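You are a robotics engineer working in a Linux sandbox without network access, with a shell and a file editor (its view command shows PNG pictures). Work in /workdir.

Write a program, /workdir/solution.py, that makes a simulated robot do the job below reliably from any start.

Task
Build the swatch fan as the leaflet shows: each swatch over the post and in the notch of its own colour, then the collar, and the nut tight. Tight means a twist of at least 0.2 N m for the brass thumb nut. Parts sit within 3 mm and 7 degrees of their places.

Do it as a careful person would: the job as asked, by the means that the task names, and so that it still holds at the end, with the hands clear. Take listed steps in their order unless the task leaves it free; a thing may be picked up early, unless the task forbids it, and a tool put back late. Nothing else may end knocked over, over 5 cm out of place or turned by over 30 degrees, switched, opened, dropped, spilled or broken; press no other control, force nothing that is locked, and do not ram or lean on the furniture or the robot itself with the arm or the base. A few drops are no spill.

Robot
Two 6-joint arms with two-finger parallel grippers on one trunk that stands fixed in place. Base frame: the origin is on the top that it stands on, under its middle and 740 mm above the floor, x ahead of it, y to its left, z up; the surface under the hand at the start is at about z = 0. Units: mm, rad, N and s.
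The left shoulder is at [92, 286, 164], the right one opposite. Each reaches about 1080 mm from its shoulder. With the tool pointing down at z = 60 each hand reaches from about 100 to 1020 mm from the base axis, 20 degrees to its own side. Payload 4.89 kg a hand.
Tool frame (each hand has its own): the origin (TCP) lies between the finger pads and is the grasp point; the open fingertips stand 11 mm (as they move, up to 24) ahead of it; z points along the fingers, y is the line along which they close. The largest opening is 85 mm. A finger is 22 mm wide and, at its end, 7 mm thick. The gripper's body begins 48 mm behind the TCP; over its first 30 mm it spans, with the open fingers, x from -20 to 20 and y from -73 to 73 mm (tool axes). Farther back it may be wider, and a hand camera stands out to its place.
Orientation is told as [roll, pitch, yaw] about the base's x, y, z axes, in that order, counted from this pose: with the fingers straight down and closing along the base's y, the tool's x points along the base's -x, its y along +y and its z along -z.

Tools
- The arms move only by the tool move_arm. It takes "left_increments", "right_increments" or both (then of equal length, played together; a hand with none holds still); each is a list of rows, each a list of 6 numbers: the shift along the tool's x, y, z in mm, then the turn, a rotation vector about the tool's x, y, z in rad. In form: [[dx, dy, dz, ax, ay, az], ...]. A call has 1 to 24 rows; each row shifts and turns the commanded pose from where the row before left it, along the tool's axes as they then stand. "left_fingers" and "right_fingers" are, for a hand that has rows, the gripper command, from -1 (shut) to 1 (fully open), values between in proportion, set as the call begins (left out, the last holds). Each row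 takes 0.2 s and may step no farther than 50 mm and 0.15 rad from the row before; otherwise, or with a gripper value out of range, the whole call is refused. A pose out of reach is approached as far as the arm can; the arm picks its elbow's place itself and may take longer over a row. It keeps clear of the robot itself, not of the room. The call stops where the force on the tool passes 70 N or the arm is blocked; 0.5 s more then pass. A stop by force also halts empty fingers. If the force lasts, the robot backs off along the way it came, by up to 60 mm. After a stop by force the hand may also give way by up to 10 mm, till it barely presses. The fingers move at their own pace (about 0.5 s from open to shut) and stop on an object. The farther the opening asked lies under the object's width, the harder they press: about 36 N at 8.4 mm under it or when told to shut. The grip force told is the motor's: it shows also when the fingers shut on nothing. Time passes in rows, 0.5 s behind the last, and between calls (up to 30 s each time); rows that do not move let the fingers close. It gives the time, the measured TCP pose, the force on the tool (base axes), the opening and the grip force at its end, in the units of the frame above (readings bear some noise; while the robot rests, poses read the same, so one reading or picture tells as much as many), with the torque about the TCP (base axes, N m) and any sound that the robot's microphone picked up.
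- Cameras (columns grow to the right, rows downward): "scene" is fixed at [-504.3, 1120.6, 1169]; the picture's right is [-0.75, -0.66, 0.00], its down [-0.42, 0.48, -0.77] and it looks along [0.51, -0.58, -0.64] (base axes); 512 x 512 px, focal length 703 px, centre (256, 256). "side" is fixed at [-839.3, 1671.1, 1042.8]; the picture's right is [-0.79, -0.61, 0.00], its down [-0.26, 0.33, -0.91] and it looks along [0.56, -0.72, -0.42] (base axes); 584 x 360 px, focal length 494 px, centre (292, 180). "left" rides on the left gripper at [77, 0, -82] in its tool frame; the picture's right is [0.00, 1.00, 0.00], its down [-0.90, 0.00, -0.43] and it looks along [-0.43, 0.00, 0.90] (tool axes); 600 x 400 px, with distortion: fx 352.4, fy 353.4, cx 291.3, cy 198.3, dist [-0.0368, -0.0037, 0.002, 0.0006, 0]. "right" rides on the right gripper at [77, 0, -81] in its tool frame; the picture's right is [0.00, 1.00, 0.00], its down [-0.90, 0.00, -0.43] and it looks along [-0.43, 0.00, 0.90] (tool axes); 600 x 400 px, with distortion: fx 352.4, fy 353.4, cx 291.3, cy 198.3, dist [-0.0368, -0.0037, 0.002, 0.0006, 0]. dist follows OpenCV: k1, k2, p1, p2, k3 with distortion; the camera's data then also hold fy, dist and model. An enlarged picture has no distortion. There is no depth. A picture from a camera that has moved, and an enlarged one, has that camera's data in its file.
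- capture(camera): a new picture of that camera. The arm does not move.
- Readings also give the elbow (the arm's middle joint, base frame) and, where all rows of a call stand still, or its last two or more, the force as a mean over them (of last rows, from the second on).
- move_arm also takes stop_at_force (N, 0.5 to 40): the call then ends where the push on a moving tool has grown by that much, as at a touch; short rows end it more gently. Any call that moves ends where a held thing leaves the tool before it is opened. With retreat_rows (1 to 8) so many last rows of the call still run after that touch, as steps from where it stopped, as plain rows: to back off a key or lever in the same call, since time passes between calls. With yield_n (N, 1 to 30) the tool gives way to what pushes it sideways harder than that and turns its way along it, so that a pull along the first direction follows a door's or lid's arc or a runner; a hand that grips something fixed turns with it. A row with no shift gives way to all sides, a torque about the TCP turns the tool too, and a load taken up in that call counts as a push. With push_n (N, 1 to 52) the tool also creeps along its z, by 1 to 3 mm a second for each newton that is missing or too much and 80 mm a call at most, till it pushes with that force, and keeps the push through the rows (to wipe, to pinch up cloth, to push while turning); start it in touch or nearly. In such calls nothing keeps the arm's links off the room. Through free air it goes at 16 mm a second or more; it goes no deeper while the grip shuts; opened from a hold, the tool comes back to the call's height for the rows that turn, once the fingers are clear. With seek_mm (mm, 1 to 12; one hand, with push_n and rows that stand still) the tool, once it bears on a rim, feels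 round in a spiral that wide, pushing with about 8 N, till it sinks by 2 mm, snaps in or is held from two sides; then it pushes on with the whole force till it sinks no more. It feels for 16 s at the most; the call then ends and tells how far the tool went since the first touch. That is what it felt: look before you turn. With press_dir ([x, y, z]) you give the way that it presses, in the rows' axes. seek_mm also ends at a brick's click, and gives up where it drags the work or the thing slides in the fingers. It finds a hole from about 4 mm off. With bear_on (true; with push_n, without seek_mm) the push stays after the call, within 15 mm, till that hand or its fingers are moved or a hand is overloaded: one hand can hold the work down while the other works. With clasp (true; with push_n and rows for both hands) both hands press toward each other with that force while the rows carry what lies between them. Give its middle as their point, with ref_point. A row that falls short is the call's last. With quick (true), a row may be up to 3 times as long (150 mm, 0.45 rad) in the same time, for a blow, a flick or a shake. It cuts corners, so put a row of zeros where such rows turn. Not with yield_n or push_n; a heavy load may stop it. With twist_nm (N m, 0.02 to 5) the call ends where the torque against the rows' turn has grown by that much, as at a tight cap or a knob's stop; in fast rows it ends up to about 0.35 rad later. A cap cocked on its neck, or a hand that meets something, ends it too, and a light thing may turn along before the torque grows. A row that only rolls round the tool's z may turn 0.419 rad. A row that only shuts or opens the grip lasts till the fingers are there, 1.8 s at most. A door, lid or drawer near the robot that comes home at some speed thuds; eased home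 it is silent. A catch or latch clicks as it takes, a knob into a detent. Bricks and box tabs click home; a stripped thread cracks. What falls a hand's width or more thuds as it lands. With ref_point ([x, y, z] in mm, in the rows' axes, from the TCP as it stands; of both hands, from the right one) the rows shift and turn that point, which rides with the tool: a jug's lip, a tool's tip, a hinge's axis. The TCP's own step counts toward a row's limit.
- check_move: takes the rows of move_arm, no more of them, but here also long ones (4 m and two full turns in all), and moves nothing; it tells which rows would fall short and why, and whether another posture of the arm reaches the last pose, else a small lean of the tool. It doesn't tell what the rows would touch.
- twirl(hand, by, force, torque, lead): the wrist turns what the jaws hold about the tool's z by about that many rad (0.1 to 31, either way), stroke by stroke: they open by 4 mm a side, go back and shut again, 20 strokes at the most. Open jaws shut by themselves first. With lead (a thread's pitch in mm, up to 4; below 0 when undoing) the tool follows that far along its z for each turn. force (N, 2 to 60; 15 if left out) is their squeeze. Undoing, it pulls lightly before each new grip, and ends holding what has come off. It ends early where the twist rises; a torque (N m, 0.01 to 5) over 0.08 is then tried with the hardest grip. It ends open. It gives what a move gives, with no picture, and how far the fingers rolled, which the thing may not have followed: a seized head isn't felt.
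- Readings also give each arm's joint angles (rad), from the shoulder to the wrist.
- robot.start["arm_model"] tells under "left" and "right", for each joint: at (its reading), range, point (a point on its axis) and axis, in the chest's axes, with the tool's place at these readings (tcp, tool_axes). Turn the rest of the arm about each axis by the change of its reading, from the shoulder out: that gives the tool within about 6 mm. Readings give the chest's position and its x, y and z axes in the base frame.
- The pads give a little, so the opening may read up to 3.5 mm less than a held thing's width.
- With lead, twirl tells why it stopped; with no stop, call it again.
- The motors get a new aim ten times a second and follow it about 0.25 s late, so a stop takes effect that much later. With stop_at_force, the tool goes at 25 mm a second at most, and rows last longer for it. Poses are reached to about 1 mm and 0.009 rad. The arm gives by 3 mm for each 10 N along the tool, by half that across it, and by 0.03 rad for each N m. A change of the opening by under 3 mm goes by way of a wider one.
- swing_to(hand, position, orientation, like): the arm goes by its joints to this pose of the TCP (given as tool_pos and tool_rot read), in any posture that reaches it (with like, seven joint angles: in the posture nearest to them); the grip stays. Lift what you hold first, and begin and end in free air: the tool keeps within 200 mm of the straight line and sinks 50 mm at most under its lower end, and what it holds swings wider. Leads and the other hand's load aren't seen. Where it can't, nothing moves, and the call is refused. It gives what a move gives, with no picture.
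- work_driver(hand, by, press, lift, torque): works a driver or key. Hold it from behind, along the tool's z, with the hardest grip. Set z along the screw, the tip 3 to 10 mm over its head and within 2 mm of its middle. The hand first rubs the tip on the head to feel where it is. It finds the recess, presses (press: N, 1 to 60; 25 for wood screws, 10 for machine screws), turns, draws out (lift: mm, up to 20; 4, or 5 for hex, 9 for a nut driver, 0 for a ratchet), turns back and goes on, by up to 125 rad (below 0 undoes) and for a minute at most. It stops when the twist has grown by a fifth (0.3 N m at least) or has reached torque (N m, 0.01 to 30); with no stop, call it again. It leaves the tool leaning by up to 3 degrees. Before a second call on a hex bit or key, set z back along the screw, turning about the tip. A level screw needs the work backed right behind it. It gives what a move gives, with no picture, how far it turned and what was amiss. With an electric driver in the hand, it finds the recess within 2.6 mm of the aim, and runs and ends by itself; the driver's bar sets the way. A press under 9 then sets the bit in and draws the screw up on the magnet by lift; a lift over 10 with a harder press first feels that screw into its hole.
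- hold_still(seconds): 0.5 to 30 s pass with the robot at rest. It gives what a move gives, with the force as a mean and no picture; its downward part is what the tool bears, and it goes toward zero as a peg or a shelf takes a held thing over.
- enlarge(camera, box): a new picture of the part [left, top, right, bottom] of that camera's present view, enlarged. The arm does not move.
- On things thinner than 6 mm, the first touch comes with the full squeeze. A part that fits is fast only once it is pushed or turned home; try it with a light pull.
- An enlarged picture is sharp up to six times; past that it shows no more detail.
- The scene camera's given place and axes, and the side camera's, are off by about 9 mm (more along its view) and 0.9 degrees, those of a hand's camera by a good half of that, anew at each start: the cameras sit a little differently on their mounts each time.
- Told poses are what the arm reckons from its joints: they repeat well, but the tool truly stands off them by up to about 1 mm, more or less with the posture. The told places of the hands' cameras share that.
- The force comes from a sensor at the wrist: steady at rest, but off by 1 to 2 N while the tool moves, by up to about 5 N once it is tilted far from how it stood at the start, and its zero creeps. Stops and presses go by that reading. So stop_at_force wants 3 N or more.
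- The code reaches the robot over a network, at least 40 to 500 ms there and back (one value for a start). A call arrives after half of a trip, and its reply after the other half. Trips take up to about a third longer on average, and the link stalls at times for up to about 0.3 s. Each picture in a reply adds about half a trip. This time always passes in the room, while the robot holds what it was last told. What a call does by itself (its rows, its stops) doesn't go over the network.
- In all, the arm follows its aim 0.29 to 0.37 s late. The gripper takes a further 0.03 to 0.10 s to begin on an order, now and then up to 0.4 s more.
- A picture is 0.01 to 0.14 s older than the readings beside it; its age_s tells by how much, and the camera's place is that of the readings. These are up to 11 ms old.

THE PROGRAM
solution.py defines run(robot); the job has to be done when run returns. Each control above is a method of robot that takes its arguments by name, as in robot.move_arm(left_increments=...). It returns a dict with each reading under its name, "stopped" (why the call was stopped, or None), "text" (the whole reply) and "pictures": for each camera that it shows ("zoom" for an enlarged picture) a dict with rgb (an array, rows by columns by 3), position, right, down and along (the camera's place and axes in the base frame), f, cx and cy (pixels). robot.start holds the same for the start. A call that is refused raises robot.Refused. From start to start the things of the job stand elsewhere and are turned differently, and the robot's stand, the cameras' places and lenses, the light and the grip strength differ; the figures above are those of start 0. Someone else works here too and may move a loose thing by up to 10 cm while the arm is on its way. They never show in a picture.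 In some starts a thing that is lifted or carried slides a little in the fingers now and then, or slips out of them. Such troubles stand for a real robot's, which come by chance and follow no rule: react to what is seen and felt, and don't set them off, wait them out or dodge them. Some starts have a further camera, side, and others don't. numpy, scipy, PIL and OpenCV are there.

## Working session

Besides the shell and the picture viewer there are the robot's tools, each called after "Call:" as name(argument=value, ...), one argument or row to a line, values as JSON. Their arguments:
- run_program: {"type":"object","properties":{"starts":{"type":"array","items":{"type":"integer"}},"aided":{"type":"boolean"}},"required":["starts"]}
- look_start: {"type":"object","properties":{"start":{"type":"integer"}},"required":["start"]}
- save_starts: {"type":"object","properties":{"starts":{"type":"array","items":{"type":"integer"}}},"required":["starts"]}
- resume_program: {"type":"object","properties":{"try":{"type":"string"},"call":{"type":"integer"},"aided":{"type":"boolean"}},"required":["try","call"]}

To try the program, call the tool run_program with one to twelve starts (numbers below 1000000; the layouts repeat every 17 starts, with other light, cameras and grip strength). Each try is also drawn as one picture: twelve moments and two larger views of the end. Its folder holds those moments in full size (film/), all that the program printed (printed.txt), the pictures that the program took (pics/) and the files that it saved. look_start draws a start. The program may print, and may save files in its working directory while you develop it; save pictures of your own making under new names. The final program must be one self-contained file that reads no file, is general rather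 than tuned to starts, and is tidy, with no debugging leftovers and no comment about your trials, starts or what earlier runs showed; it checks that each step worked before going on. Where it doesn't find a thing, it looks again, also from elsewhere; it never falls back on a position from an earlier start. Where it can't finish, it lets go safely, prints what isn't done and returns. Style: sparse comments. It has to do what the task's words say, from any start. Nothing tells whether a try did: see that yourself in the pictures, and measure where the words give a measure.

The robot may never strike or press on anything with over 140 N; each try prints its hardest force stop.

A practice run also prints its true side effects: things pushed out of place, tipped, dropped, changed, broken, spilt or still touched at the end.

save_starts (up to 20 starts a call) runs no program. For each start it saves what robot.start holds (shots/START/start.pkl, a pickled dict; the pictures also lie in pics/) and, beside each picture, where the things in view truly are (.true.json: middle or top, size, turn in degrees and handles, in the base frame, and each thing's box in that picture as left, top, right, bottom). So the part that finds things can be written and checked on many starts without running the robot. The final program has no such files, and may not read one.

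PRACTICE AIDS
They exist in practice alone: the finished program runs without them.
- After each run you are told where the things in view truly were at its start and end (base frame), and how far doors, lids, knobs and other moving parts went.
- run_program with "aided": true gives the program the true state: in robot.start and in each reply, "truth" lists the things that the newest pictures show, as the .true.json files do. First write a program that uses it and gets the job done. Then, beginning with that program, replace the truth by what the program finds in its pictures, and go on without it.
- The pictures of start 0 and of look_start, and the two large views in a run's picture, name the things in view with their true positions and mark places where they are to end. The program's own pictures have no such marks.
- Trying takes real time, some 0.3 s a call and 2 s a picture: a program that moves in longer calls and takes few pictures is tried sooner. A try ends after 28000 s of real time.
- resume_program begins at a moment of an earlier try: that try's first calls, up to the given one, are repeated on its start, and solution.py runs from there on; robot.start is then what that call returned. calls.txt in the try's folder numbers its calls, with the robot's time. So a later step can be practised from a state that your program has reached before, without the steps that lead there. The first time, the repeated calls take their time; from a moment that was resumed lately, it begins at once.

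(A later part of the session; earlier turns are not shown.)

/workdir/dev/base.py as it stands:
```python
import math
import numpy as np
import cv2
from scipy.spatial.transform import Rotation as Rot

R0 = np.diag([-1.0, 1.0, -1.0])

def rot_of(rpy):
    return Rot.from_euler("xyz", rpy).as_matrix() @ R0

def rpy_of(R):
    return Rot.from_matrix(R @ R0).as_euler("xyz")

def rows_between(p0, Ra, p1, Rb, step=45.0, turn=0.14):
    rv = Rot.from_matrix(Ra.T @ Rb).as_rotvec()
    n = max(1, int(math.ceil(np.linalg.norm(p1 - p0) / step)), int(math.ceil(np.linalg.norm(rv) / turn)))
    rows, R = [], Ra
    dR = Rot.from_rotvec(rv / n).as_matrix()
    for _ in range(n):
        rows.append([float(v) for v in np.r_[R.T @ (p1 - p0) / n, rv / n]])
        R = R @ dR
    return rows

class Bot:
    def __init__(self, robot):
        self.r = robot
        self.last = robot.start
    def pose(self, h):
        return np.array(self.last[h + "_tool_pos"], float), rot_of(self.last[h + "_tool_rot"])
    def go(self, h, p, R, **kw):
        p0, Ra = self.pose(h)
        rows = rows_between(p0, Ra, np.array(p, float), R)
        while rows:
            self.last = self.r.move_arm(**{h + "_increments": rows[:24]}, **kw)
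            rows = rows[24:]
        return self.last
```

Call:
run_program(
  starts=[5],
  aided=true,
)

```text
start 5: the program ran to its end; ended at 9 s after 12 calls; force stops 0; side effects: none; picture: runs/003_start5/film.png
truly, at the start (base frame, mm): swatch stand middle [327.0, 49.0, 40.0], turned -6.0 degrees; red swatch middle [399.0, -220.0, 18.0], turned -90.0 degrees; orange swatch middle [399.0, 220.0, 18.0], turned -90.0 degrees; yellow swatch middle [399.0, -340.0, 18.0], turned -90.0 degrees; green swatch middle [399.0, 280.0, 18.0], turned -90.0 degrees; blue swatch middle [399.0, -280.0, 18.0], turned -90.0 degrees; purple swatch middle [399.0, 160.0, 18.0], turned -90.0 degrees; steel collar middle [458.0, 51.0, 10.0], turned 171.0 degrees; brass thumb nut middle [140.0, -57.0, 7.0], turned 131.0 degrees; grey work board middle [368.0, -30.0, 8.0], turned -90.0 degrees; swatch fan leaflet middle [635.0, 5.0, 133.0], turned -89.0 degrees
truly, at the end (base frame, mm): swatch stand middle [327.0, 49.0, 40.0], turned -6.0 degrees; red swatch middle [399.0, -220.0, 18.0], turned -90.0 degrees; orange swatch middle [399.0, 220.0, 18.0], turned -90.0 degrees; yellow swatch middle [399.0, -340.0, 18.0], turned -90.0 degrees; green swatch middle [399.0, 280.0, 18.0], turned -90.0 degrees; blue swatch middle [399.0, -280.0, 18.0], turned -90.0 degrees; purple swatch middle [399.0, 160.0, 18.0], turned -90.0 degrees; steel collar middle [458.0, 51.0, 10.0], turned 171.0 degrees; brass thumb nut middle [140.0, -57.0, 7.0], turned 131.0 degrees; grey work board middle [368.0, -30.0, 8.0], turned -90.0 degrees
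x and cy of its own {'position': array([291.1,   5.9, 274.8]), 'right': array([ 2.8e-03,  1.0e+00, -7.0e-04]), 'down': array([ 5.038e-01, -8.000e-04,  8.638e-01]), 'along': array([ 0.8638, -0.0028, -0.5038]), 'f': 915.4, 'cx': 12.3, 'cy': -3.9, 'age_s': 0.093, 'rgb': (396, 600, 3)}
t: 4.2
left_tool_pos: [451.0, 434.4, 295.8]
left_tool_rot: [0.0, 0.0, 0.0]
left_force: [0.2, -0.4, 0.2]
left_moment: [0.04, 0.02, 0.0]
left_width: 85.3
left_gripper_force: 0.0
left_joint angles: [-0.386, -0.295, 0.0, 1.95, 1.656, 1.571, -0.386]
left_elbow: [-52.1, 366.8, 571.0]
right_tool_pos: [329.6, 39.8, 140.1]
right_tool_rot: [-0.003, -0.005, 0.002]
right_force: [0.1, 0.0, -0.3]
right_moment: [0.02, 0.01, 0.0]
right_width: 85.3
right_gripper_force: 0.0
right_joint angles: [0.789, 0.185, 0.0, 1.92, 2.107, 1.578, 0.787]
right_elbow: [110.1, -358.9, 582.0]
right joints allow a turn about the tool's z of: [2.269, -3.84]
chest position: [0.0, 0.0, 163.9]
chest axes: [[1.0, 0.0, 0.0], [0.0, 1.0, 0.0], [0.0, 0.0, 1.0]]
{'position': array([252.9,  40.4, 221.8]), 'right': array([-0.0011,  1.    , -0.0012]), 'down': array([0.9008, 0.0016, 0.4341]), 'along': array([ 4.341e-01, -6.000e-04, -9.008e-01]), 'f': 456.5, 'cx': 288.4, 'cy': 196.3, 'age_s': 0.085, 'rgb': (396, 600, 3)}
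{'position': array([ 324.2, -280.3,  201.2]), 'right': array([-0.0011,  1.    ,  0.0076]), 'down': array([ 0.9046, -0.0022,  0.4262]), 'along': array([ 0.4262,  0.0073, -0.9046]), 'f': 340.1, 'cx': 291.3, 'cy': 197.1, 'age_s': 0.078, 'rgb': (396, 600, 3)}
t: 9.2
left_tool_pos: [450.9, 434.5, 295.8]
left_tool_rot: [0.0, 0.0, 0.0]
left_force: [0.0, 0.0, 0.3]
left_moment: [0.0, -0.01, 0.0]
left_width: 85.3
left_gripper_force: 0.1
left_joint angles: [-0.386, -0.293, 0.0, 1.95, 1.656, 1.571, -0.386]
left_elbow: [-50.8, 367.0, 571.0]
right_tool_pos: [139.4, -57.3, 78.0]
right_tool_rot: [-0.007, -0.003, 0.0]
right_force: [0.0, 0.3, -0.5]
right_moment: [-0.02, 0.0, 0.01]
right_width: 85.3
right_gripper_force: 0.0
right_joint angles: [0.99, -0.093, 0.0, 2.412, 2.314, 1.578, 0.99]
right_elbow: [33.0, -449.1, 587.1]
right joints allow a turn about the tool's z of: [1.92, -4.014]
chest position: [0.0, 0.0, 163.9]
chest axes: [[1.0, 0.0, 0.0], [0.0, 1.0, 0.0], [0.0, 0.0, 1.0]]
{'position': array([ 62.6, -56.2, 159.9]), 'right': array([ 3.0e-04,  1.0e+00, -5.5e-03]), 'down': array([0.902 , 0.002 , 0.4318]), 'along': array([ 0.4318, -0.0052, -0.9019]), 'f': 1395.9, 'cx': 305.1, 'cy': 191.4, 'age_s': 0.07, 'rgb': (396, 600, 3)}
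```

```bash
cd /workdir; ls -R runs/003_start5; cut -c1-420 runs/003_start5/printed.txt | grep -v '^left_\|^chest' | head -70; cat runs/003_start5/calls.txt | cut -c1-200
```

```text
runs/003_start5:
calls.txt
film
film.png
pics
printed.txt
solution.py

runs/003_start5/film:
00_0s.png
01_0s.png
02_0s.png
03_7s.png
04_7s.png
05_7s.png
06_7s.png
07_7s.png
08_7s.png
09_9s.png
10_9s.png
11_9s.png

runs/003_start5/pics:
000_left.json
000_left.png
000_right.json
000_right.png
000_scene.json
000_scene.png
000_side.json
000_side.png
002_right.json
002_right.png
003_zoom.json
003_zoom.png
004_zoom.json
004_zoom.png
005_zoom.json
005_zoom.png
006_zoom.json
006_zoom.png
008_zoom.json
008_zoom.png
011_zoom.json
011_zoom.png
013_zoom.json
013_zoom.png
/workdir/runs/003_start5 ['Refused', 'start']
[{'name': 'swatch stand', 'centre': [327.0, 49.0, 40.0], 'size': [192.0, 137.0, 68.0], 'yaw': -6.0, 'tilt': 0, 'foot_top_z': [6.0, 74.0]}, {'name': 'red swatch', 'centre': [399.0, -220.0, 18.0], 'size': [22.0, 144.0, 6.0], 'yaw': -90.0, 'tilt': 0, 'foot_top_z': [15.0, 22.0]}, {'name': 'orange swatch', 'centre': [399.0, 220.0, 18.0], 'size': [22.0, 144.0, 6.0], 'yaw': -90.0, 'tilt': 0, 'foot_top_z': [15.0, 22.0]}, {'n
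2.396575450897217 t: 1.8
right_tool_pos: [400.2, 5.2, 250.0]
right_tool_rot: [0.0, -0.597, -0.002]
right_force: [1.8, -1.4, 0.3]
right_moment: [0.17, 0.3, 0.12]
right_width: 85.3
right_gripper_force: 0.1
right_joint angles: [0.836, 0.031, 0.0, 2.016, 2.473, 2.002, 0.744]
right_elbow: [64.0, -406.0, 589.0]
right joints allow a turn about the tool's z of: [2.269, -3.665]
dict_keys(['stopped', 'text', 't', 'left_tool_pos', 'left_tool_rot', 'left_force', 'left_moment', 'left_width', 'left_gripper_force', 'left_joint angles', 'left_elbow', 'right_tool_pos', 'right_tool_rot', 'right_force', 'right_moment', 'right_width', 'right_gripper_force', 'right_joint angles', 'right_elbow', "right joints allow a turn about the tool's z of", 'chest position', 'chest axes', 'truth', 'pictures']) dict
1.4191880226135254 taken dict_keys(['stopped', 'text', 'taken', 'truth', 'pictures'])
1.1471226215362549 2.60 times; it has an f, cx and cy of its own {'position': array([291.1,   5.9, 274.8]), 'right': array([ 3.e-03,  1.e+00, -8.e-04]), 'down': array([ 5.039e-01, -8.000e-04,  8.637e-01]), 'along': array([ 0.8637, -0.0029, -0.5039]), 'f': 917.5, 'cx': 541.8, 'cy': 260.2, 'age_s': 0.076, 'rgb': (396, 600, 3)}
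1.0255300998687744 2.60 times; it has an f, cx and cy of its own {'position': array([291.1,   5.9, 274.8]), 'right': array([ 2.8e-03,  1.0e+00, -8.0e-04]), 'down': array([ 5.038e-01, -8.000e-04,  8.638e-01]), 'along': array([ 0.8638, -0.0028, -0.5038]), 'f': 917.0, 'cx': 12.3, 'cy': 260.3, 'age_s': 0.092, 'rgb': (396, 600, 3)}
0.8412613868713379 2.60 times; it has an f, cx and cy of its own {'position': array([291.1,   5.9, 274.8]), 'right': array([ 2.8e-03,  1.0e+00, -7.0e-04]), 'down': array([ 5.038e-01, -7.000e-04,  8.638e-01]), 'along': array([ 0.8638, -0.0028, -0.5038]), 'f': 915.9, 'cx': 541.8, 'cy': -3.9, 'age_s': 0.076, 'rgb': (396, 600, 3)}
0.8883793354034424 2.60 times; it has an f, cx and cy of its own {'position': array([291.1,   5.9, 274.8]), 'right': array([ 2.8e-03,  1.0e+00, -7.0e-04]), 'down': array([ 5.038e-01, -8.000e-04,  8.638e-01]), 'along': array([ 0.8638, -0.0028, -0.5038]), 'f': 915.4, 'cx': 12.3, 'cy': -3.9, 'age_s': 0.093, 'rgb': (396, 600, 3)}
t: 4.2
right_tool_pos: [329.6, 39.8, 140.1]
right_tool_rot: [-0.003, -0.005, 0.002]
right_force: [0.1, 0.0, -0.3]
right_moment: [0.02, 0.01, 0.0]
right_width: 85.3
right_gripper_force: 0.0
right_joint angles: [0.789, 0.185, 0.0, 1.92, 2.107, 1.578, 0.787]
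right_elbow: [110.1, -358.9, 582.0]
right joints allow a turn about the tool's z of: [2.269, -3.84]
{'position': array([252.9,  40.4, 221.8]), 'right': array([-0.0011,  1.    , -0.0012]), 'down': array([0.9008, 0.0016, 0.4341]), 'along': array([ 4.341e-01, -6.000e-04, -9.008e-01]), 'f': 456.5, 'cx': 288.4, 'cy': 196.3, 'age_s': 0.085, 'rgb': (396, 600, 3)}
{'position': array([ 324.2, -280.3,  201.2]), 'right': array([-0.0011,  1.    ,  0.0076]), 'down': array([ 0.9046, -0.0022,  0.4262]), 'along': array([ 0.4262,  0.0073, -0.9046]), 'f': 340.1, 'cx': 291.3, 'cy': 197.1, 'age_s': 0.078, 'rgb': (396, 600, 3)}
t: 9.2
right_tool_pos: [139.4, -57.3, 78.0]
right_tool_rot: [-0.007, -0.003, 0.0]
right_force: [0.0, 0.3, -0.5]
right_moment: [-0.02, 0.0, 0.01]
right_width: 85.3
right_gripper_force: 0.0
right_joint angles: [0.99, -0.093, 0.0, 2.412, 2.314, 1.578, 0.99]
right_elbow: [33.0, -449.1, 587.1]
right joints allow a turn about the tool's z of: [1.92, -4.014]
{'position': array([ 62.6, -56.2, 159.9]), 'right': array([ 3.0e-04,  1.0e+00, -5.5e-03]), 'down': array([0.902 , 0.002 , 0.4318]), 'along': array([ 0.4318, -0.0052, -0.9019]), 'f': 1395.9, 'cx': 305.1, 'cy': 191.4, 'age_s': 0.07, 'rgb': (396, 600, 3)}
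1 1.8 s move_arm
2 1.8 s capture
3 2.0 s enlarge
4 2.1 s enlarge
5 2.3 s enlarge
6 2.5 s enlarge
7 4.2 s move_arm
8 4.3 s enlarge
9 6.7 s move_arm
10 6.8 s enlarge
11 9.2 s move_arm
12 9.3 s enlarge
```

View /workdir/runs/003_start5/pics/002_right.png

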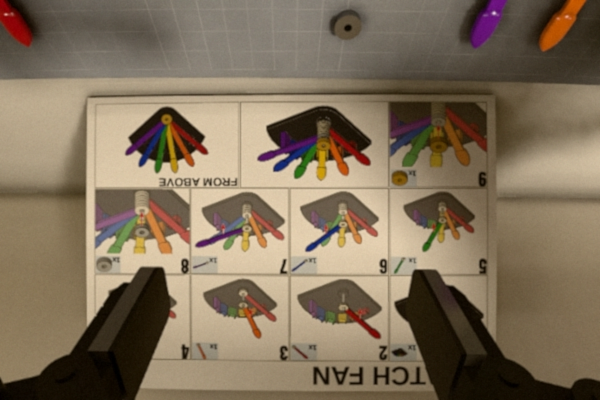

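```bash
cd /workdir; cat > dev/sheet.py <<'EOF'
import sys
from PIL import Image
out, cols, *fs = sys.argv[1:]
cols=int(cols)
ims=[Image.open(f).convert('RGB') for f in fs]
w=max(i.width for i in ims); h=max(i.height for i in ims)
W=Image.new('RGB',(w*cols,h*((len(ims)+cols-1)//cols)))
for k,i in enumerate(ims): W.paste(i,((k%cols)*w,(k//cols)*h))
W.save(out)
EOF
P=runs/003_start5/pics; python3 dev/sheet.py pics/a.png 2 $P/003_zoom.png $P/004_zoom.png $P/005_zoom.png $P/006_zoom.png; python3 dev/sheet.py pics/b.png 2 $P/008_zoom.png $P/011_zoom.png $P/013_zoom.png; cat $P/013_zoom.json
```

```text
{"position": [62.6, -56.2, 159.9], "right": [0.0003, 1.0, -0.0055], "down": [0.902, 0.002, 0.4318], "along": [0.4318, -0.0052, -0.9019], "f": 1395.9, "cx": 305.1, "cy": 191.4, "age_s": 0.07}
```

View /workdir/pics/a.png

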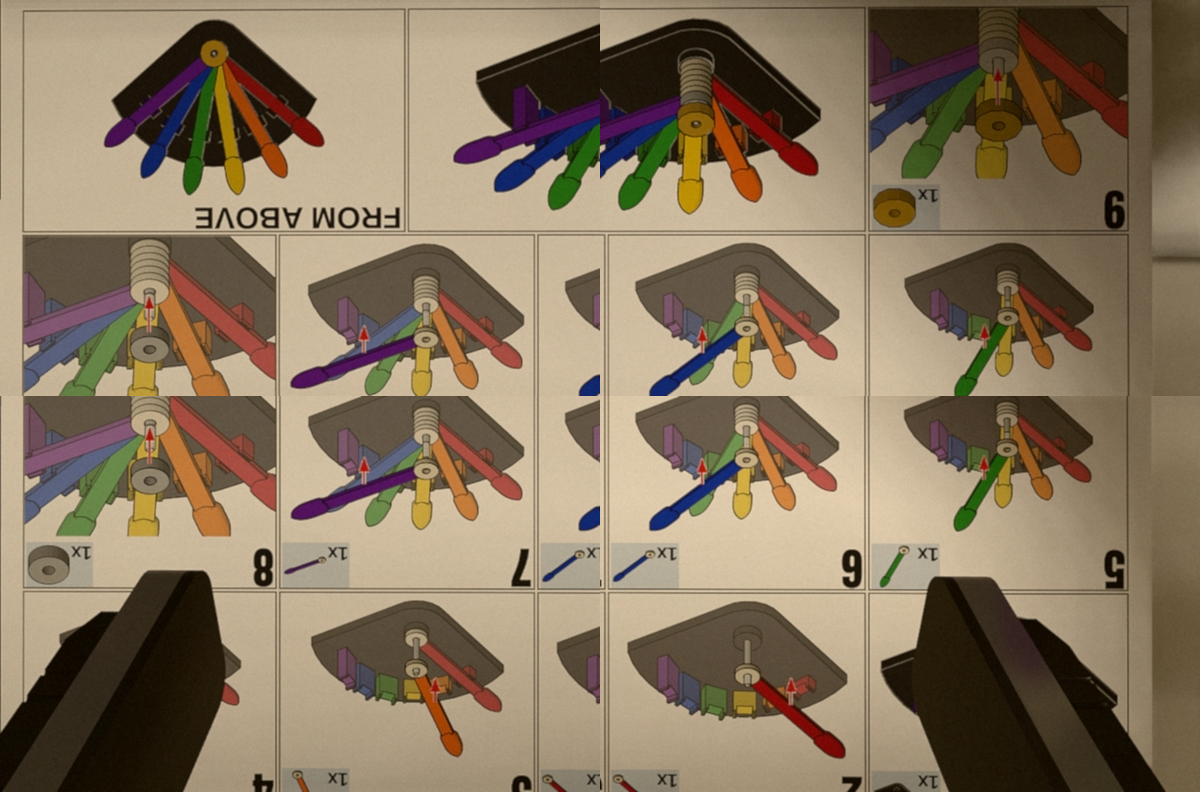

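View /workdir/pics/b.png

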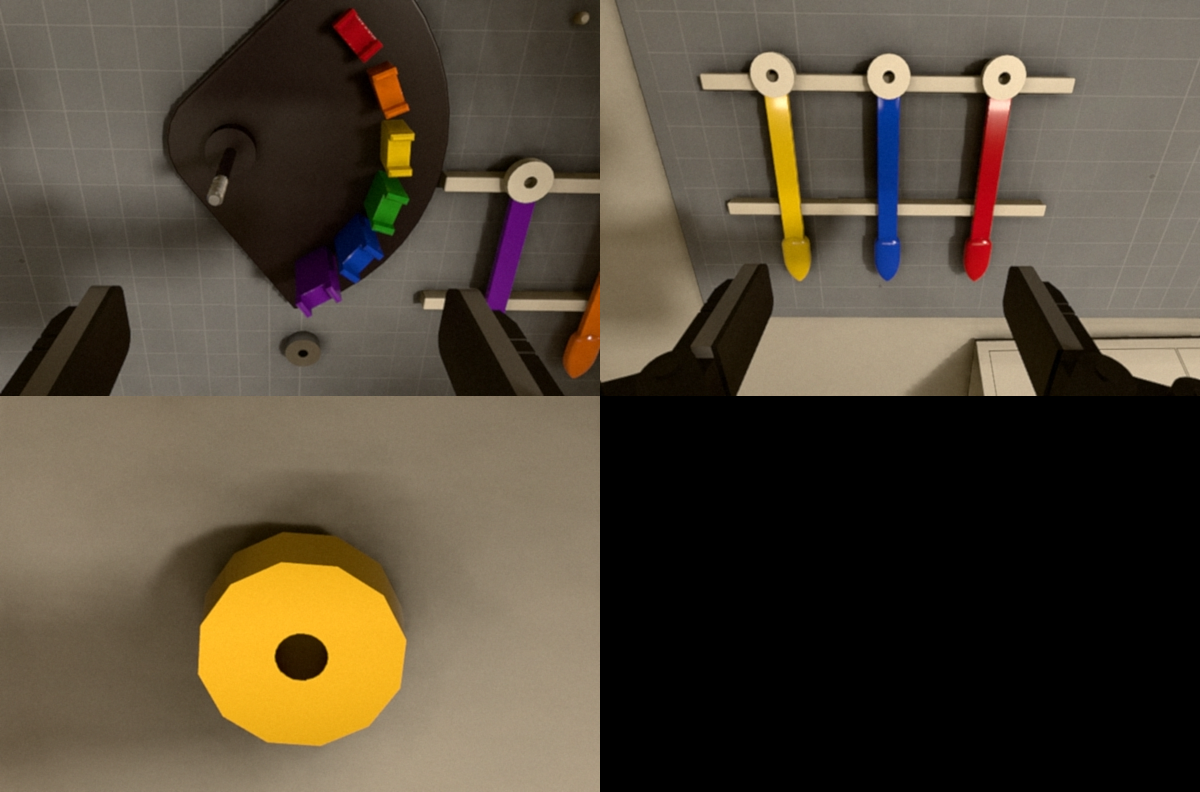

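```bash
cd /workdir; cat >> dev/base.py <<'EOF'

def project(pic, P):
    d = np.asarray(P, float) - pic["position"]
    z = d @ pic["along"]
    return np.array([pic["cx"] + pic["f"] * (d @ pic["right"]) / z, pic["cy"] + pic.get("fy", pic["f"]) * (d @ pic["down"]) / z])
CAM = np.array([77, 0, -82.0]); ALONG = np.array([-0.43, 0, 0.903])
def view_pose(target, dist, R):
    return np.asarray(target, float) - R @ (CAM + dist * ALONG)
def zoom(robot, h, u, v, k):
    w, hh = 300 / k, 200 / k
    u = min(max(u, w), 600 - w); v = min(max(v, hh), 400 - hh)
    return robot.enlarge(camera=h, box=[int(u - w), int(v - hh), int(u + w), int(v + hh)])["pictures"]["zoom"]
EOF
cat > solution.py <<'EOF'
import sys, time, os, pickle
exec(open("/workdir/dev/base.py").read())
def run(robot):
    b = Bot(robot); h="right"
    np.set_printoptions(precision=3, suppress=True)
    out=[]
    def shot(tag,u=291,v=198,k=1.0):
        z=zoom(robot,h,u,v,k); z=dict(z); z["tag"]=tag; z["tool"]=b.pose(h); out.append(z)
    b.go(h,[380,-20,250],rot_of([0,0,0]))
    post=np.array([323,10,45.]); mid=np.array([329,70,25.])
    for yaw,pitch in [(0,0),(1.45,0),(-1.5,0),(0,-0.6),(1.45,-0.5),(-1.5,-0.5),(0.7,0.35)]:
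        R=Rot.from_euler("z",yaw).as_matrix()@rot_of([0,pitch,0])
        p=view_pose(mid,230,R)
        b.go(h,[p[0],p[1],max(p[2],200)],R); r=b.go(h,p,R); print(yaw,pitch,p,b.pose(h)[0],r["stopped"])
        b.last=robot.hold_still(seconds=0.5)
        pic=robot.capture(camera=h)["pictures"][h]
        shot("all",*project(pic,mid),1.6)
        shot("post",*project(pic,post),4)
        shot("notch",*project(pic,[332,98,25]),4)
    pickle.dump(out,open("views.pkl","wb"))
    # positioning
    b.go(h,[330,0,160],rot_of([0,0,0]))
    print(b.pose(h)[0], b.last["right_tool_rot"])
    for d in [(0,0,0),(0,0,0),(0.2,0,0),(0.2,0,0),(0.2,0,0),(0.5,0,0),(-0.2,0,0),(-0.2,0,0),(-0.5,0,0),(0,0.2,0),(0,0.2,0),(0,0.5,0),(0,-0.3,0),(0,-0.3,0),(0,0,0.3),(0,0,0.3),(0,0,1),(0,0,5),(0,0,5),(0,0,5),(0,0,0),(0,0,-15),(0,0,0)]:
        r=robot.move_arm(right_increments=[list(d)+[0,0,0]]); print(d, r["t"], r["right_tool_pos"], r["right_tool_rot"], r["right_force"], r["right_moment"])
    print(robot.hold_still(seconds=1)["text"])
EOF
```

```text
(no output)
```

Call:
run_program(
  starts=[5],
)

```text
start 5: the program ran to its end; ended at 71 s after 75 calls; force stops 0; side effects: none; picture: runs/004_start5/film.png
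truly, at the start (base frame, mm): swatch stand middle [327.0, 49.0, 40.0], turned -6.0 degrees; red swatch middle [399.0, -220.0, 18.0], turned -90.0 degrees; orange swatch middle [399.0, 220.0, 18.0], turned -90.0 degrees; yellow swatch middle [399.0, -340.0, 18.0], turned -90.0 degrees; green swatch middle [399.0, 280.0, 18.0], turned -90.0 degrees; blue swatch middle [399.0, -280.0, 18.0], turned -90.0 degrees; purple swatch middle [399.0, 160.0, 18.0], turned -90.0 degrees; steel collar middle [458.0, 51.0, 10.0], turned 171.0 degrees; brass thumb nut middle [140.0, -57.0, 7.0], turned 131.0 degrees; grey work board middle [368.0, -30.0, 8.0], turned -90.0 degrees; swatch fan leaflet middle [635.0, 5.0, 133.0], turned -89.0 degrees
truly, at the end (base frame, mm): swatch stand middle [327.0, 49.0, 40.0], turned -6.0 degrees; red swatch middle [399.0, -220.0, 18.0], turned -90.0 degrees; orange swatch middle [399.0, 220.0, 18.0], turned -90.0 degrees; green swatch middle [399.0, 280.0, 18.0], turned -90.0 degrees; blue swatch middle [399.0, -280.0, 18.0], turned -90.0 degrees; purple swatch middle [399.0, 160.0, 18.0], turned -90.0 degrees; steel collar middle [458.0, 51.0, 10.0], turned 171.0 degrees; brass thumb nut middle [140.0, -57.0, 7.0], turned 131.0 degrees; grey work board middle [368.0, -30.0, 8.0], turned -90.0 degrees; swatch fan leaflet middle [635.0, 5.0, 133.0], turned -89.0 degrees
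0.03, 0.0]
(0.2, 0, 0) 52.5 [329.3, 0.1, 160.1] [0.0, 0.0, -0.004] [0.6, -0.4, 0.0] [0.06, 0.09, 0.0]
(0.5, 0, 0) 53.5 [329.3, 0.1, 160.1] [0.0, 0.0, -0.004] [0.4, -0.3, -0.1] [0.05, 0.06, -0.01]
(-0.2, 0, 0) 54.4 [329.3, 0.1, 160.1] [0.0, 0.0, -0.004] [0.0, -0.2, -0.2] [0.03, 0.0, 0.0]
(-0.2, 0, 0) 55.3 [329.3, 0.1, 160.1] [0.0, 0.0, -0.004] [0.6, -0.2, -0.3] [0.04, 0.1, 0.0]
(-0.5, 0, 0) 56.3 [329.3, 0.1, 160.1] [0.0, 0.0, -0.004] [0.7, -0.3, -0.1] [0.05, 0.1, 0.01]
(0, 0.2, 0) 57.2 [329.3, 0.1, 160.1] [0.0, 0.0, -0.004] [0.4, -0.1, -0.3] [0.02, 0.06, 0.0]
(0, 0.2, 0) 58.2 [329.3, 0.1, 160.1] [0.0, 0.0, -0.004] [0.5, -0.3, 0.1] [0.05, 0.07, 0.0]
(0, 0.5, 0) 59.1 [329.9, 0.6, 160.0] [0.0, 0.0, -0.004] [0.4, -0.1, 0.0] [0.01, 0.06, 0.01]
(0, -0.3, 0) 60.0 [329.9, 0.6, 160.1] [0.0, 0.0, -0.004] [0.2, -0.3, -0.1] [0.04, 0.03, 0.0]
(0, -0.3, 0) 61.0 [329.6, -0.1, 160.1] [0.0, 0.0, -0.004] [0.1, 0.1, -0.1] [-0.01, 0.02, 0.0]
(0, 0, 0.3) 61.9 [329.6, -0.1, 160.1] [0.0, 0.0, -0.004] [0.3, 0.3, -0.1] [-0.04, 0.05, 0.0]
(0, 0, 0.3) 62.9 [329.6, -0.1, 160.1] [0.0, 0.0, -0.004] [0.4, 0.2, -0.1] [-0.02, 0.05, 0.0]
(0, 0, 1) 63.8 [329.5, -0.0, 159.0] [0.0, 0.0, -0.004] [0.2, 0.1, -0.5] [0.0, 0.02, 0.01]
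(0, 0, 5) 64.8 [329.4, 0.1, 153.7] [0.0, 0.0, -0.004] [0.2, 0.2, 0.3] [-0.03, 0.03, 0.02]
(0, 0, 5) 65.7 [329.4, 0.1, 148.5] [0.0, 0.0, -0.004] [-0.1, 0.3, -0.1] [-0.04, -0.03, 0.02]
(0, 0, 5) 66.6 [329.5, 0.0, 143.3] [0.0, 0.0, -0.004] [-0.3, 0.4, 0.3] [-0.05, -0.05, 0.01]
(0, 0, 0) 67.6 [329.5, 0.0, 143.2] [0.0, 0.0, -0.004] [-0.3, 0.2, 0.2] [-0.02, -0.05, 0.0]
(0, 0, -15) 68.5 [329.4, 0.1, 158.7] [0.0, -0.002, -0.004] [0.1, 0.0, -0.8] [0.0, 0.02, -0.01]
(0, 0, 0) 69.5 [329.3, 0.1, 158.5] [0.0, 0.0, -0.004] [-0.1, -0.1, -0.7] [0.02, -0.02, -0.01]
t: 71.1
left_tool_pos: [451.0, 434.4, 295.8]
left_tool_rot: [0.0, 0.0, 0.0]
left_force: [0.4, 0.0, 0.5]
left_mean force: [0.38, -0.05, 0.47]
left_moment: [0.0, 0.05, -0.02]
left_width: 85.3
left_gripper_force: 0.0
left_joint angles: [-0.386, -0.293, 0.0, 1.95, 1.656, 1.571, -0.386]
left_elbow: [-51.2, 367.0, 571.2]
right_tool_pos: [329.3, 0.1, 158.5]
right_tool_rot: [0.0, 0.0, -0.004]
right_force: [0.0, -0.1, -0.9]
right_mean force: [0.18, -0.01, -0.77]
right_moment: [0.02, 0.0, -0.01]
right_width: 85.3
right_gripper_force: 0.0
right_joint angles: [0.73, 0.086, 0.0, 1.983, 2.068, 1.571, 0.731]
right_elbow: [82.1, -391.1, 588.0]
chest position: [0.0, 0.0, 163.9]
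chest axes: [[1.0, 0.0, 0.0], [0.0, 1.0, 0.0], [0.0, 0.0, 1.0]]
```

```bash
cd /workdir; head -16 runs/004_start5/printed.txt; python3 - <<'EOF'
import pickle, numpy as np
from PIL import Image
V=pickle.load(open('runs/004_start5/views.pkl','rb'))
for tag,name in (('all','a'),('post','b'),('notch','c')):
    ims=[v['rgb'] for v in V if v['tag']==tag]
    W=Image.new('RGB',(1200,396*3))
    for k,i in enumerate([ims[j] for j in (0,1,2,3,4,5)]):
        i=(255*(i/255.)**0.6).astype(np.uint8)
        W.paste(Image.fromarray(i),((k%2)*600,(k//2)*396))
    W.save(f'pics/{name}.png')
EOF
```

```text
0 0 [307.1   70.   150.69] [307.4  70.2 151.5] None
1.45 0 [326.361  48.26  150.69 ] [326.   48.3 149.8] None
-1.5 0 [327.451  91.845 150.69 ] [328.2  92.4 149.8] None
0 -0.6 [239.955  70.    116.371] [239.3  70.4 115.9] None
1.45 -0.5 [319.423  -8.899 124.804] [319.   -9.3 124.4] None
-1.5 -0.5 [323.378 149.279 124.804] [322.9 149.2 124.5] None
0.7 0.35 [346.229  84.512 150.579] [346.6  84.6 150.9] None
[329.3  -0.  160.3] [0.002, -0.002, -0.005]
(0, 0, 0) 48.8 [329.3, 0.1, 160.1] [0.0, 0.0, -0.004] [0.5, -0.5, 0.0] [0.08, 0.07, 0.0]
(0, 0, 0) 49.7 [329.3, 0.1, 160.1] [0.0, 0.0, -0.004] [0.6, -0.1, -0.1] [0.03, 0.08, 0.0]
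(0.2, 0, 0) 50.6 [329.3, 0.1, 160.1] [0.0, 0.0, -0.004] [0.4, -0.1, -0.1] [0.01, 0.05, 0.0]
(0.2, 0, 0) 51.6 [329.3, 0.1, 160.1] [0.0, 0.0, -0.004] [0.3, -0.3, 0.0] [0.05, 0.03, 0.0]
(0.2, 0, 0) 52.5 [329.3, 0.1, 160.1] [0.0, 0.0, -0.004] [0.6, -0.4, 0.0] [0.06, 0.09, 0.0]
(0.5, 0, 0) 53.5 [329.3, 0.1, 160.1] [0.0, 0.0, -0.004] [0.4, -0.3, -0.1] [0.05, 0.06, -0.01]
(-0.2, 0, 0) 54.4 [329.3, 0.1, 160.1] [0.0, 0.0, -0.004] [0.0, -0.2, -0.2] [0.03, 0.0, 0.0]
(-0.2, 0, 0) 55.3 [329.3, 0.1, 160.1] [0.0, 0.0, -0.004] [0.6, -0.2, -0.3] [0.04, 0.1, 0.0]
```

View /workdir/pics/a.png

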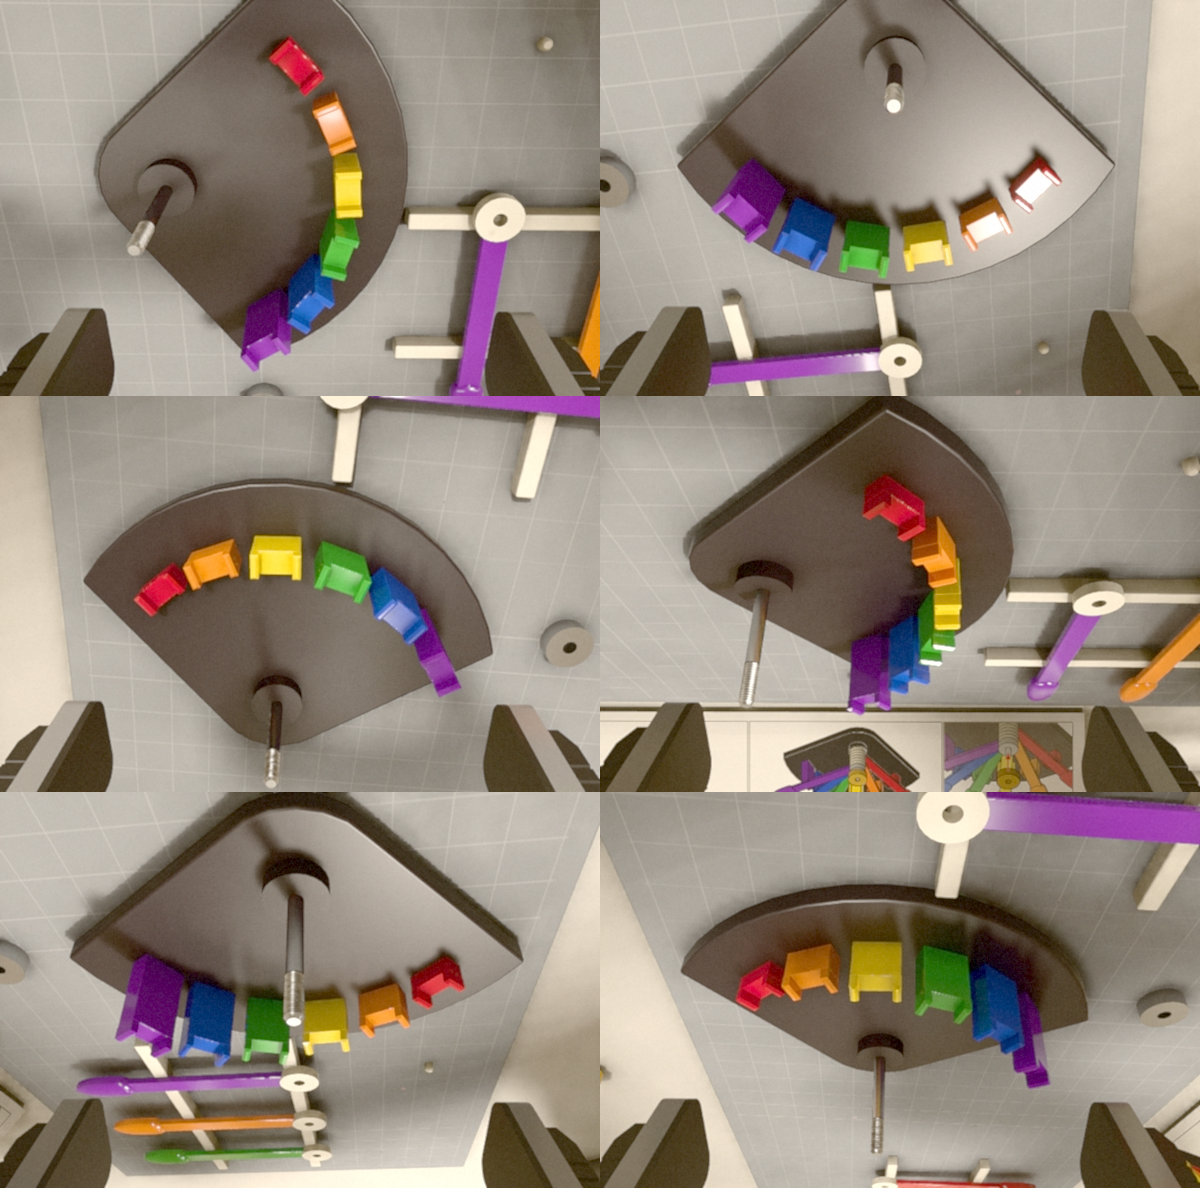

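View /workdir/pics/b.png

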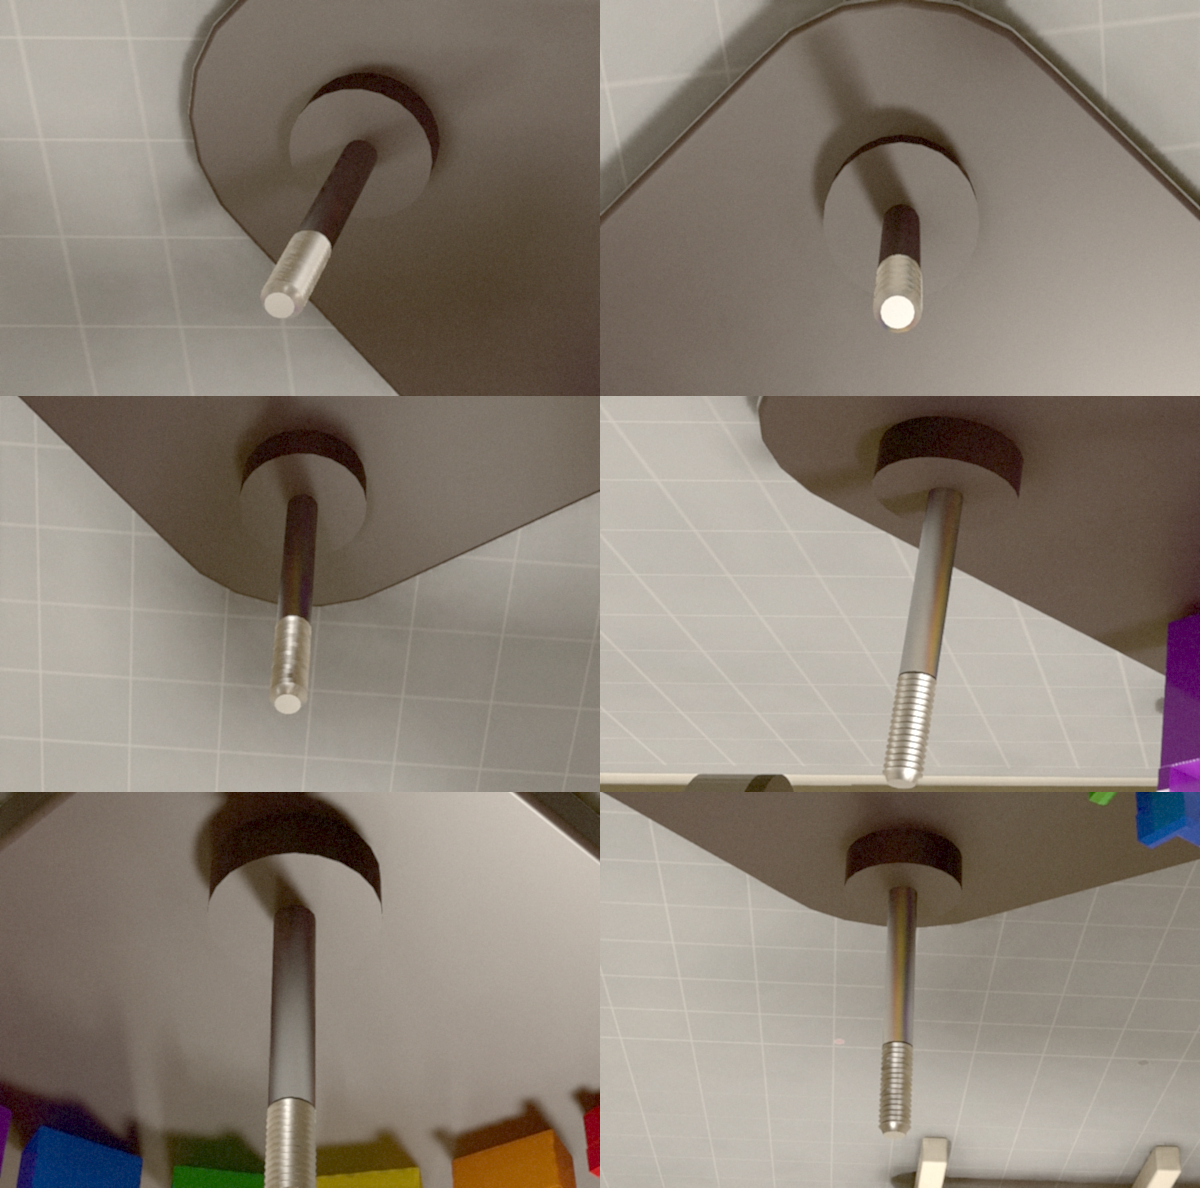

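View /workdir/pics/c.png

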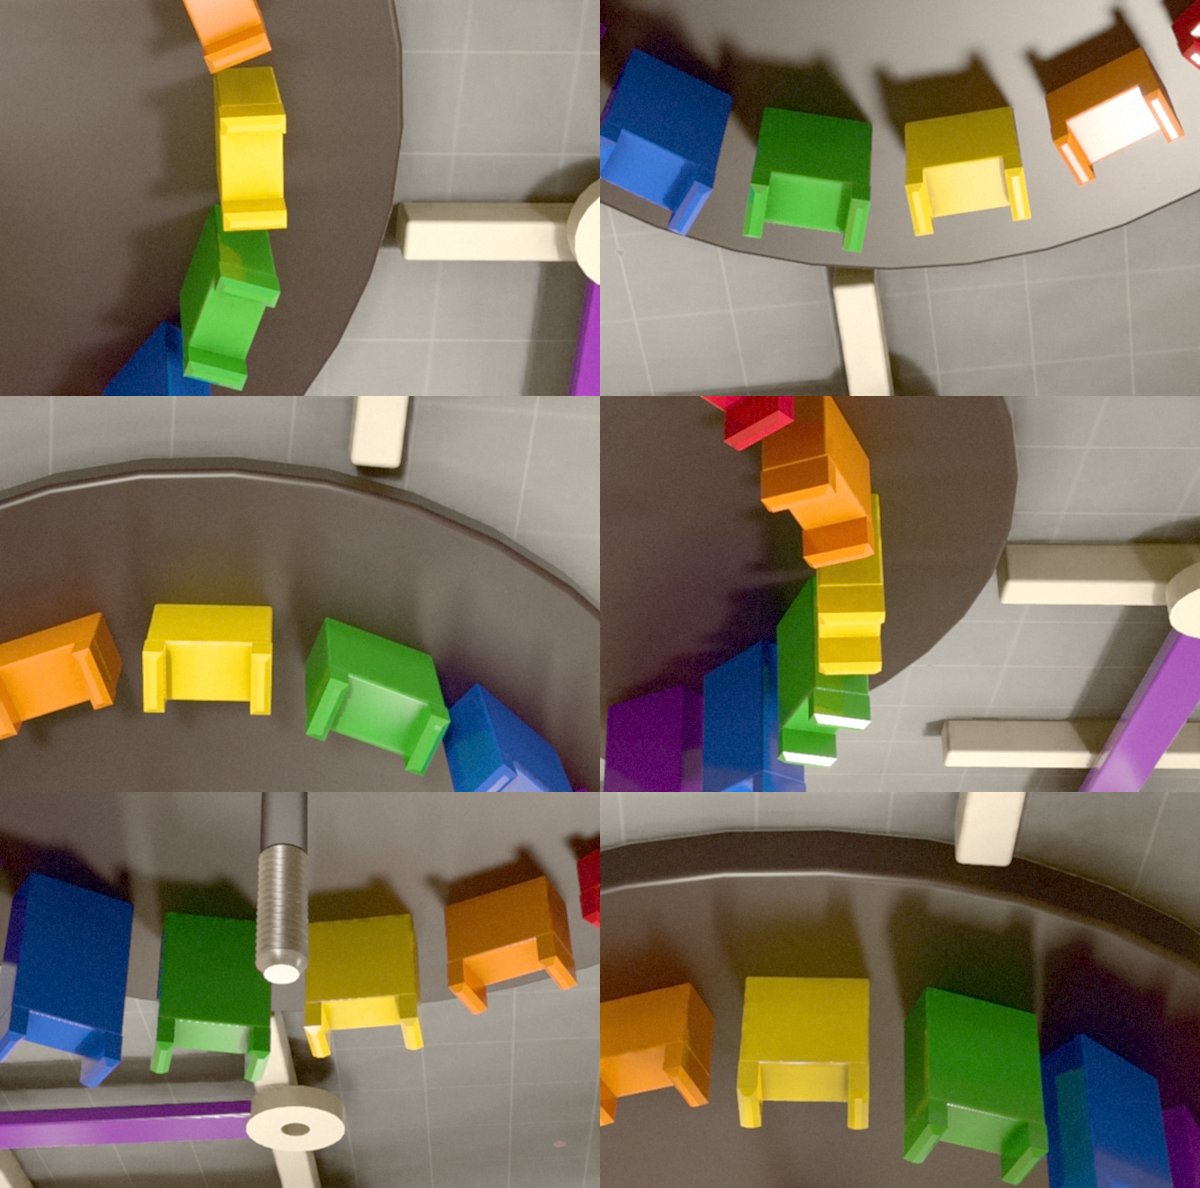

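```bash
cd /workdir; cat > dev/tri.py <<'EOF'
import pickle, numpy as np
from scipy.optimize import least_squares
from scipy.spatial.transform import Rotation as Rot
np.set_printoptions(precision=2, suppress=True)
V=pickle.load(open('runs/004_start5/views.pkl','rb'))
def pic(i,tag): return [v for v in V if v['tag']==tag][i]
obs={
'top':[(0,'post',279,305),(1,'post',297,312),(2,'post',287,307),(3,'post',303,385),(5,'post',294,340),(4,'notch',281,181)],
'boss':[(0,'post',361,152),(1,'post',300,217),(2,'post',302,107),(3,'post',345,99),(4,'post',295,124),(5,'post',303,100)],
'thr':[(0,'post',314,243),(1,'post',298,274),(2,'post',294,230),(3,'post',319,282),(4,'post',292,314),(5,'post',297,253)],
'hub':[(0,'all',500,219),(1,'all',299,361),(3,'all',499,207),(4,'all',299,291),(5,'all',352,22),(4,'notch',295,337)],
'collar':[(1,'all',5,186),(2,'all',569,252),(5,'all',564,223)],
'yi1':[(1,'notch',306,123),(4,'notch',310,132)],'yi2':[(1,'notch',412,108),(4,'notch',411,123),(0,'notch',216,69)],
'yf1':[(1,'notch',324,165),(4,'notch',325,211)],'yf2':[(1,'notch',403,156),(4,'notch',399,203)],
'yo1':[(2,'notch',154,208),(5,'notch',146,186),(0,'notch',273,68)],'yo2':[(2,'notch',271,210),(5,'notch',268,187)],
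'yg1':[(2,'notch',168,246),(5,'notch',162,272)],'yg2':[(2,'notch',250,247),(5,'notch',248,272)],
'yw1':[(2,'notch',150,316),(5,'notch',149,298),(1,'notch',415,170)],
'c_red':[(1,'all',513,165),(2,'all',85,185),(3,'all',286,17),(4,'all',522,167),(5,'all',82,180)],
'c_pur':[(1,'all',79,166),(2,'all',492,258),(4,'all',73,165),(5,'all',487,229)],
}
names=list(obs)
def cam(p,m):
    R=np.array([p['right'],p['down'],p['along']]).T
    return p['position']+R@m[:3], R@Rot.from_rotvec(m[3:6]).as_matrix()
def res(x):
    r=[x[:3]/5,x[3:6]/0.01]
    for k,n in enumerate(names):
        for i,t,u,v in obs[n]:
            p=pic(i,t); c,R=cam(p,x); d=R.T@(x[6+3*k:9+3*k]-c)
            r.append((np.array([p['cx']+p['f']*d[0]/d[2]-u,p['cy']+p['f']*d[1]/d[2]-v]))/(p['f']/1000))
    return np.concatenate(r)
s=least_squares(res,np.r_[np.zeros(6),np.tile([330,50,20.],len(names))],loss='soft_l1')
print(s.x[:3],np.degrees(s.x[3:6]),np.sqrt(np.mean(s.fun**2)))
P=s.x[6:].reshape(-1,3)
for n,p in zip(names,P):
    d=p-P[0]; print(n,p,'r',round(np.hypot(*d[:2]),2),'ang',round(np.degrees(np.arctan2(d[1],d[0])),2))
np.save('dev/mount5r.npy',s.x[:6])
EOF
python3 dev/tri.py
```

```text
[ 0.98 -1.92 -1.07] [-0.04  0.04 -0.48] 2.121980772833827
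top [323.48  14.84  73.55] r 0.0 ang 0.0
boss [323.51  14.44  24.42] r 0.4 ang -85.93
thr [323.46  14.73  56.62] r 0.11 ang -101.83
hub [338.62 158.1   20.86] r 144.06 ang 83.97
collar [454.9   51.81  15.64] r 136.52 ang 15.71
yi1 [328.25  85.86  17.06] r 71.17 ang 86.16
yi2 [309.78  84.87  17.04] r 71.36 ang 101.07
yf1 [325.32  84.73  34.38] r 69.91 ang 88.49
yf2 [312.52  85.11  33.32] r 71.11 ang 98.86
yo1 [309.05  94.13  17.78] r 80.59 ang 100.31
yo2 [327.97  95.32  17.6 ] r 80.61 ang 86.8
yg1 [312.49  94.16  34.32] r 80.08 ang 97.89
yg2 [325.06  94.99  34.13] r 80.17 ang 88.87
yw1 [310.5   87.13  34.47] r 73.45 ang 100.18
c_red [236.95  66.94  16.46] r 101.01 ang 148.95
c_pur [419.8   46.01  16.74] r 101.23 ang 17.93
```

```bash
cd /workdir; python3 - <<'EOF'
import json,numpy as np
from PIL import Image
np.set_printoptions(precision=0,suppress=True)
def ray(s,c,u,v):
    j=json.load(open(f'shots/{s}/pics/000_{c}.json'))
    return np.array(j['position']), np.array(j['along'])+np.array(j['right'])*(u-j['cx'])/j['f']+np.array(j['down'])*(v-j['cy'])/j['f']
def bp(s,c,u,v,z=0):
    p,d=ray(s,c,u,v); return p+d*(z-p[2])/d[2]
print('right wall s12',bp(12,'scene',250,29),'s9',bp(9,'scene',300,78),'s16 corner',bp(16,'scene',358,82),'s1 corner',bp(1,'scene',308,118), 's11', bp(11,'scene',420,62))
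print('mast foot s0',bp(0,'scene',410,340,10),'s1',bp(1,'scene',367,368,10))
for s in range(17):
    j=json.load(open(f'shots/{s}/pics/000_scene.json')); k=json.load(open(f'shots/{s}/pics/000_side.json')); print(s,np.array(j['position']),np.array(k['position']))
W=Image.new('RGB',(584*2,360*3))
for k,s in enumerate([0,2,4,7,8,14]): W.paste(Image.open(f'shots/{s}/pics/000_side.png'),((k%2)*584,(k//2)*360))
W.save('pics/a.png')
EOF
```

```text
right wall s12 [ 289. -805.    0.] s9 [ 344. -725.    0.] s16 corner [ 763. -736.    0.] s1 corner [ 768. -692.    0.] s11 [ 692. -676.    0.]
mast foot s0 [-41.  58.  10.] s1 [ 3.  7. 10.]
0 [-504. 1121. 1169.] [-839. 1671. 1043.]
1 [-468.  891. 1351.] [ -61.  -11. 1374.]
2 [ -158. -1088.   920.] [ 86. 114. 920.]
3 [167. 820. 692.] [ -26.  400. 1383.]
4 [-93. -10. 832.] [-147. -587. 1222.]
5 [  61.  286. 1008.] [-343.  810.  914.]
6 [-678. 1588. 1435.] [186. 876. 717.]
7 [310. 893. 694.] [  50.  224. 1070.]
8 [-200. -573. 1150.] [ 78. 662. 688.]
9 [ 235.  787. 1028.] [-118.   38. 1340.]
10 [ 78. 669. 624.] [-102. -439.  698.]
11 [-112.  247.  850.] [-461.  545. 1444.]
12 [225. 665. 648.] [-344. 1155. 1023.]
13 [ 58. 390. 782.] [-211.  828. 1329.]
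14 [-148.  723.  645.] [-412. 1301. 1043.]
15 [  10.  789. 1099.] [  78. -151. 1045.]
16 [-187.  790.  997.] [  79.   60. 1057.]
```

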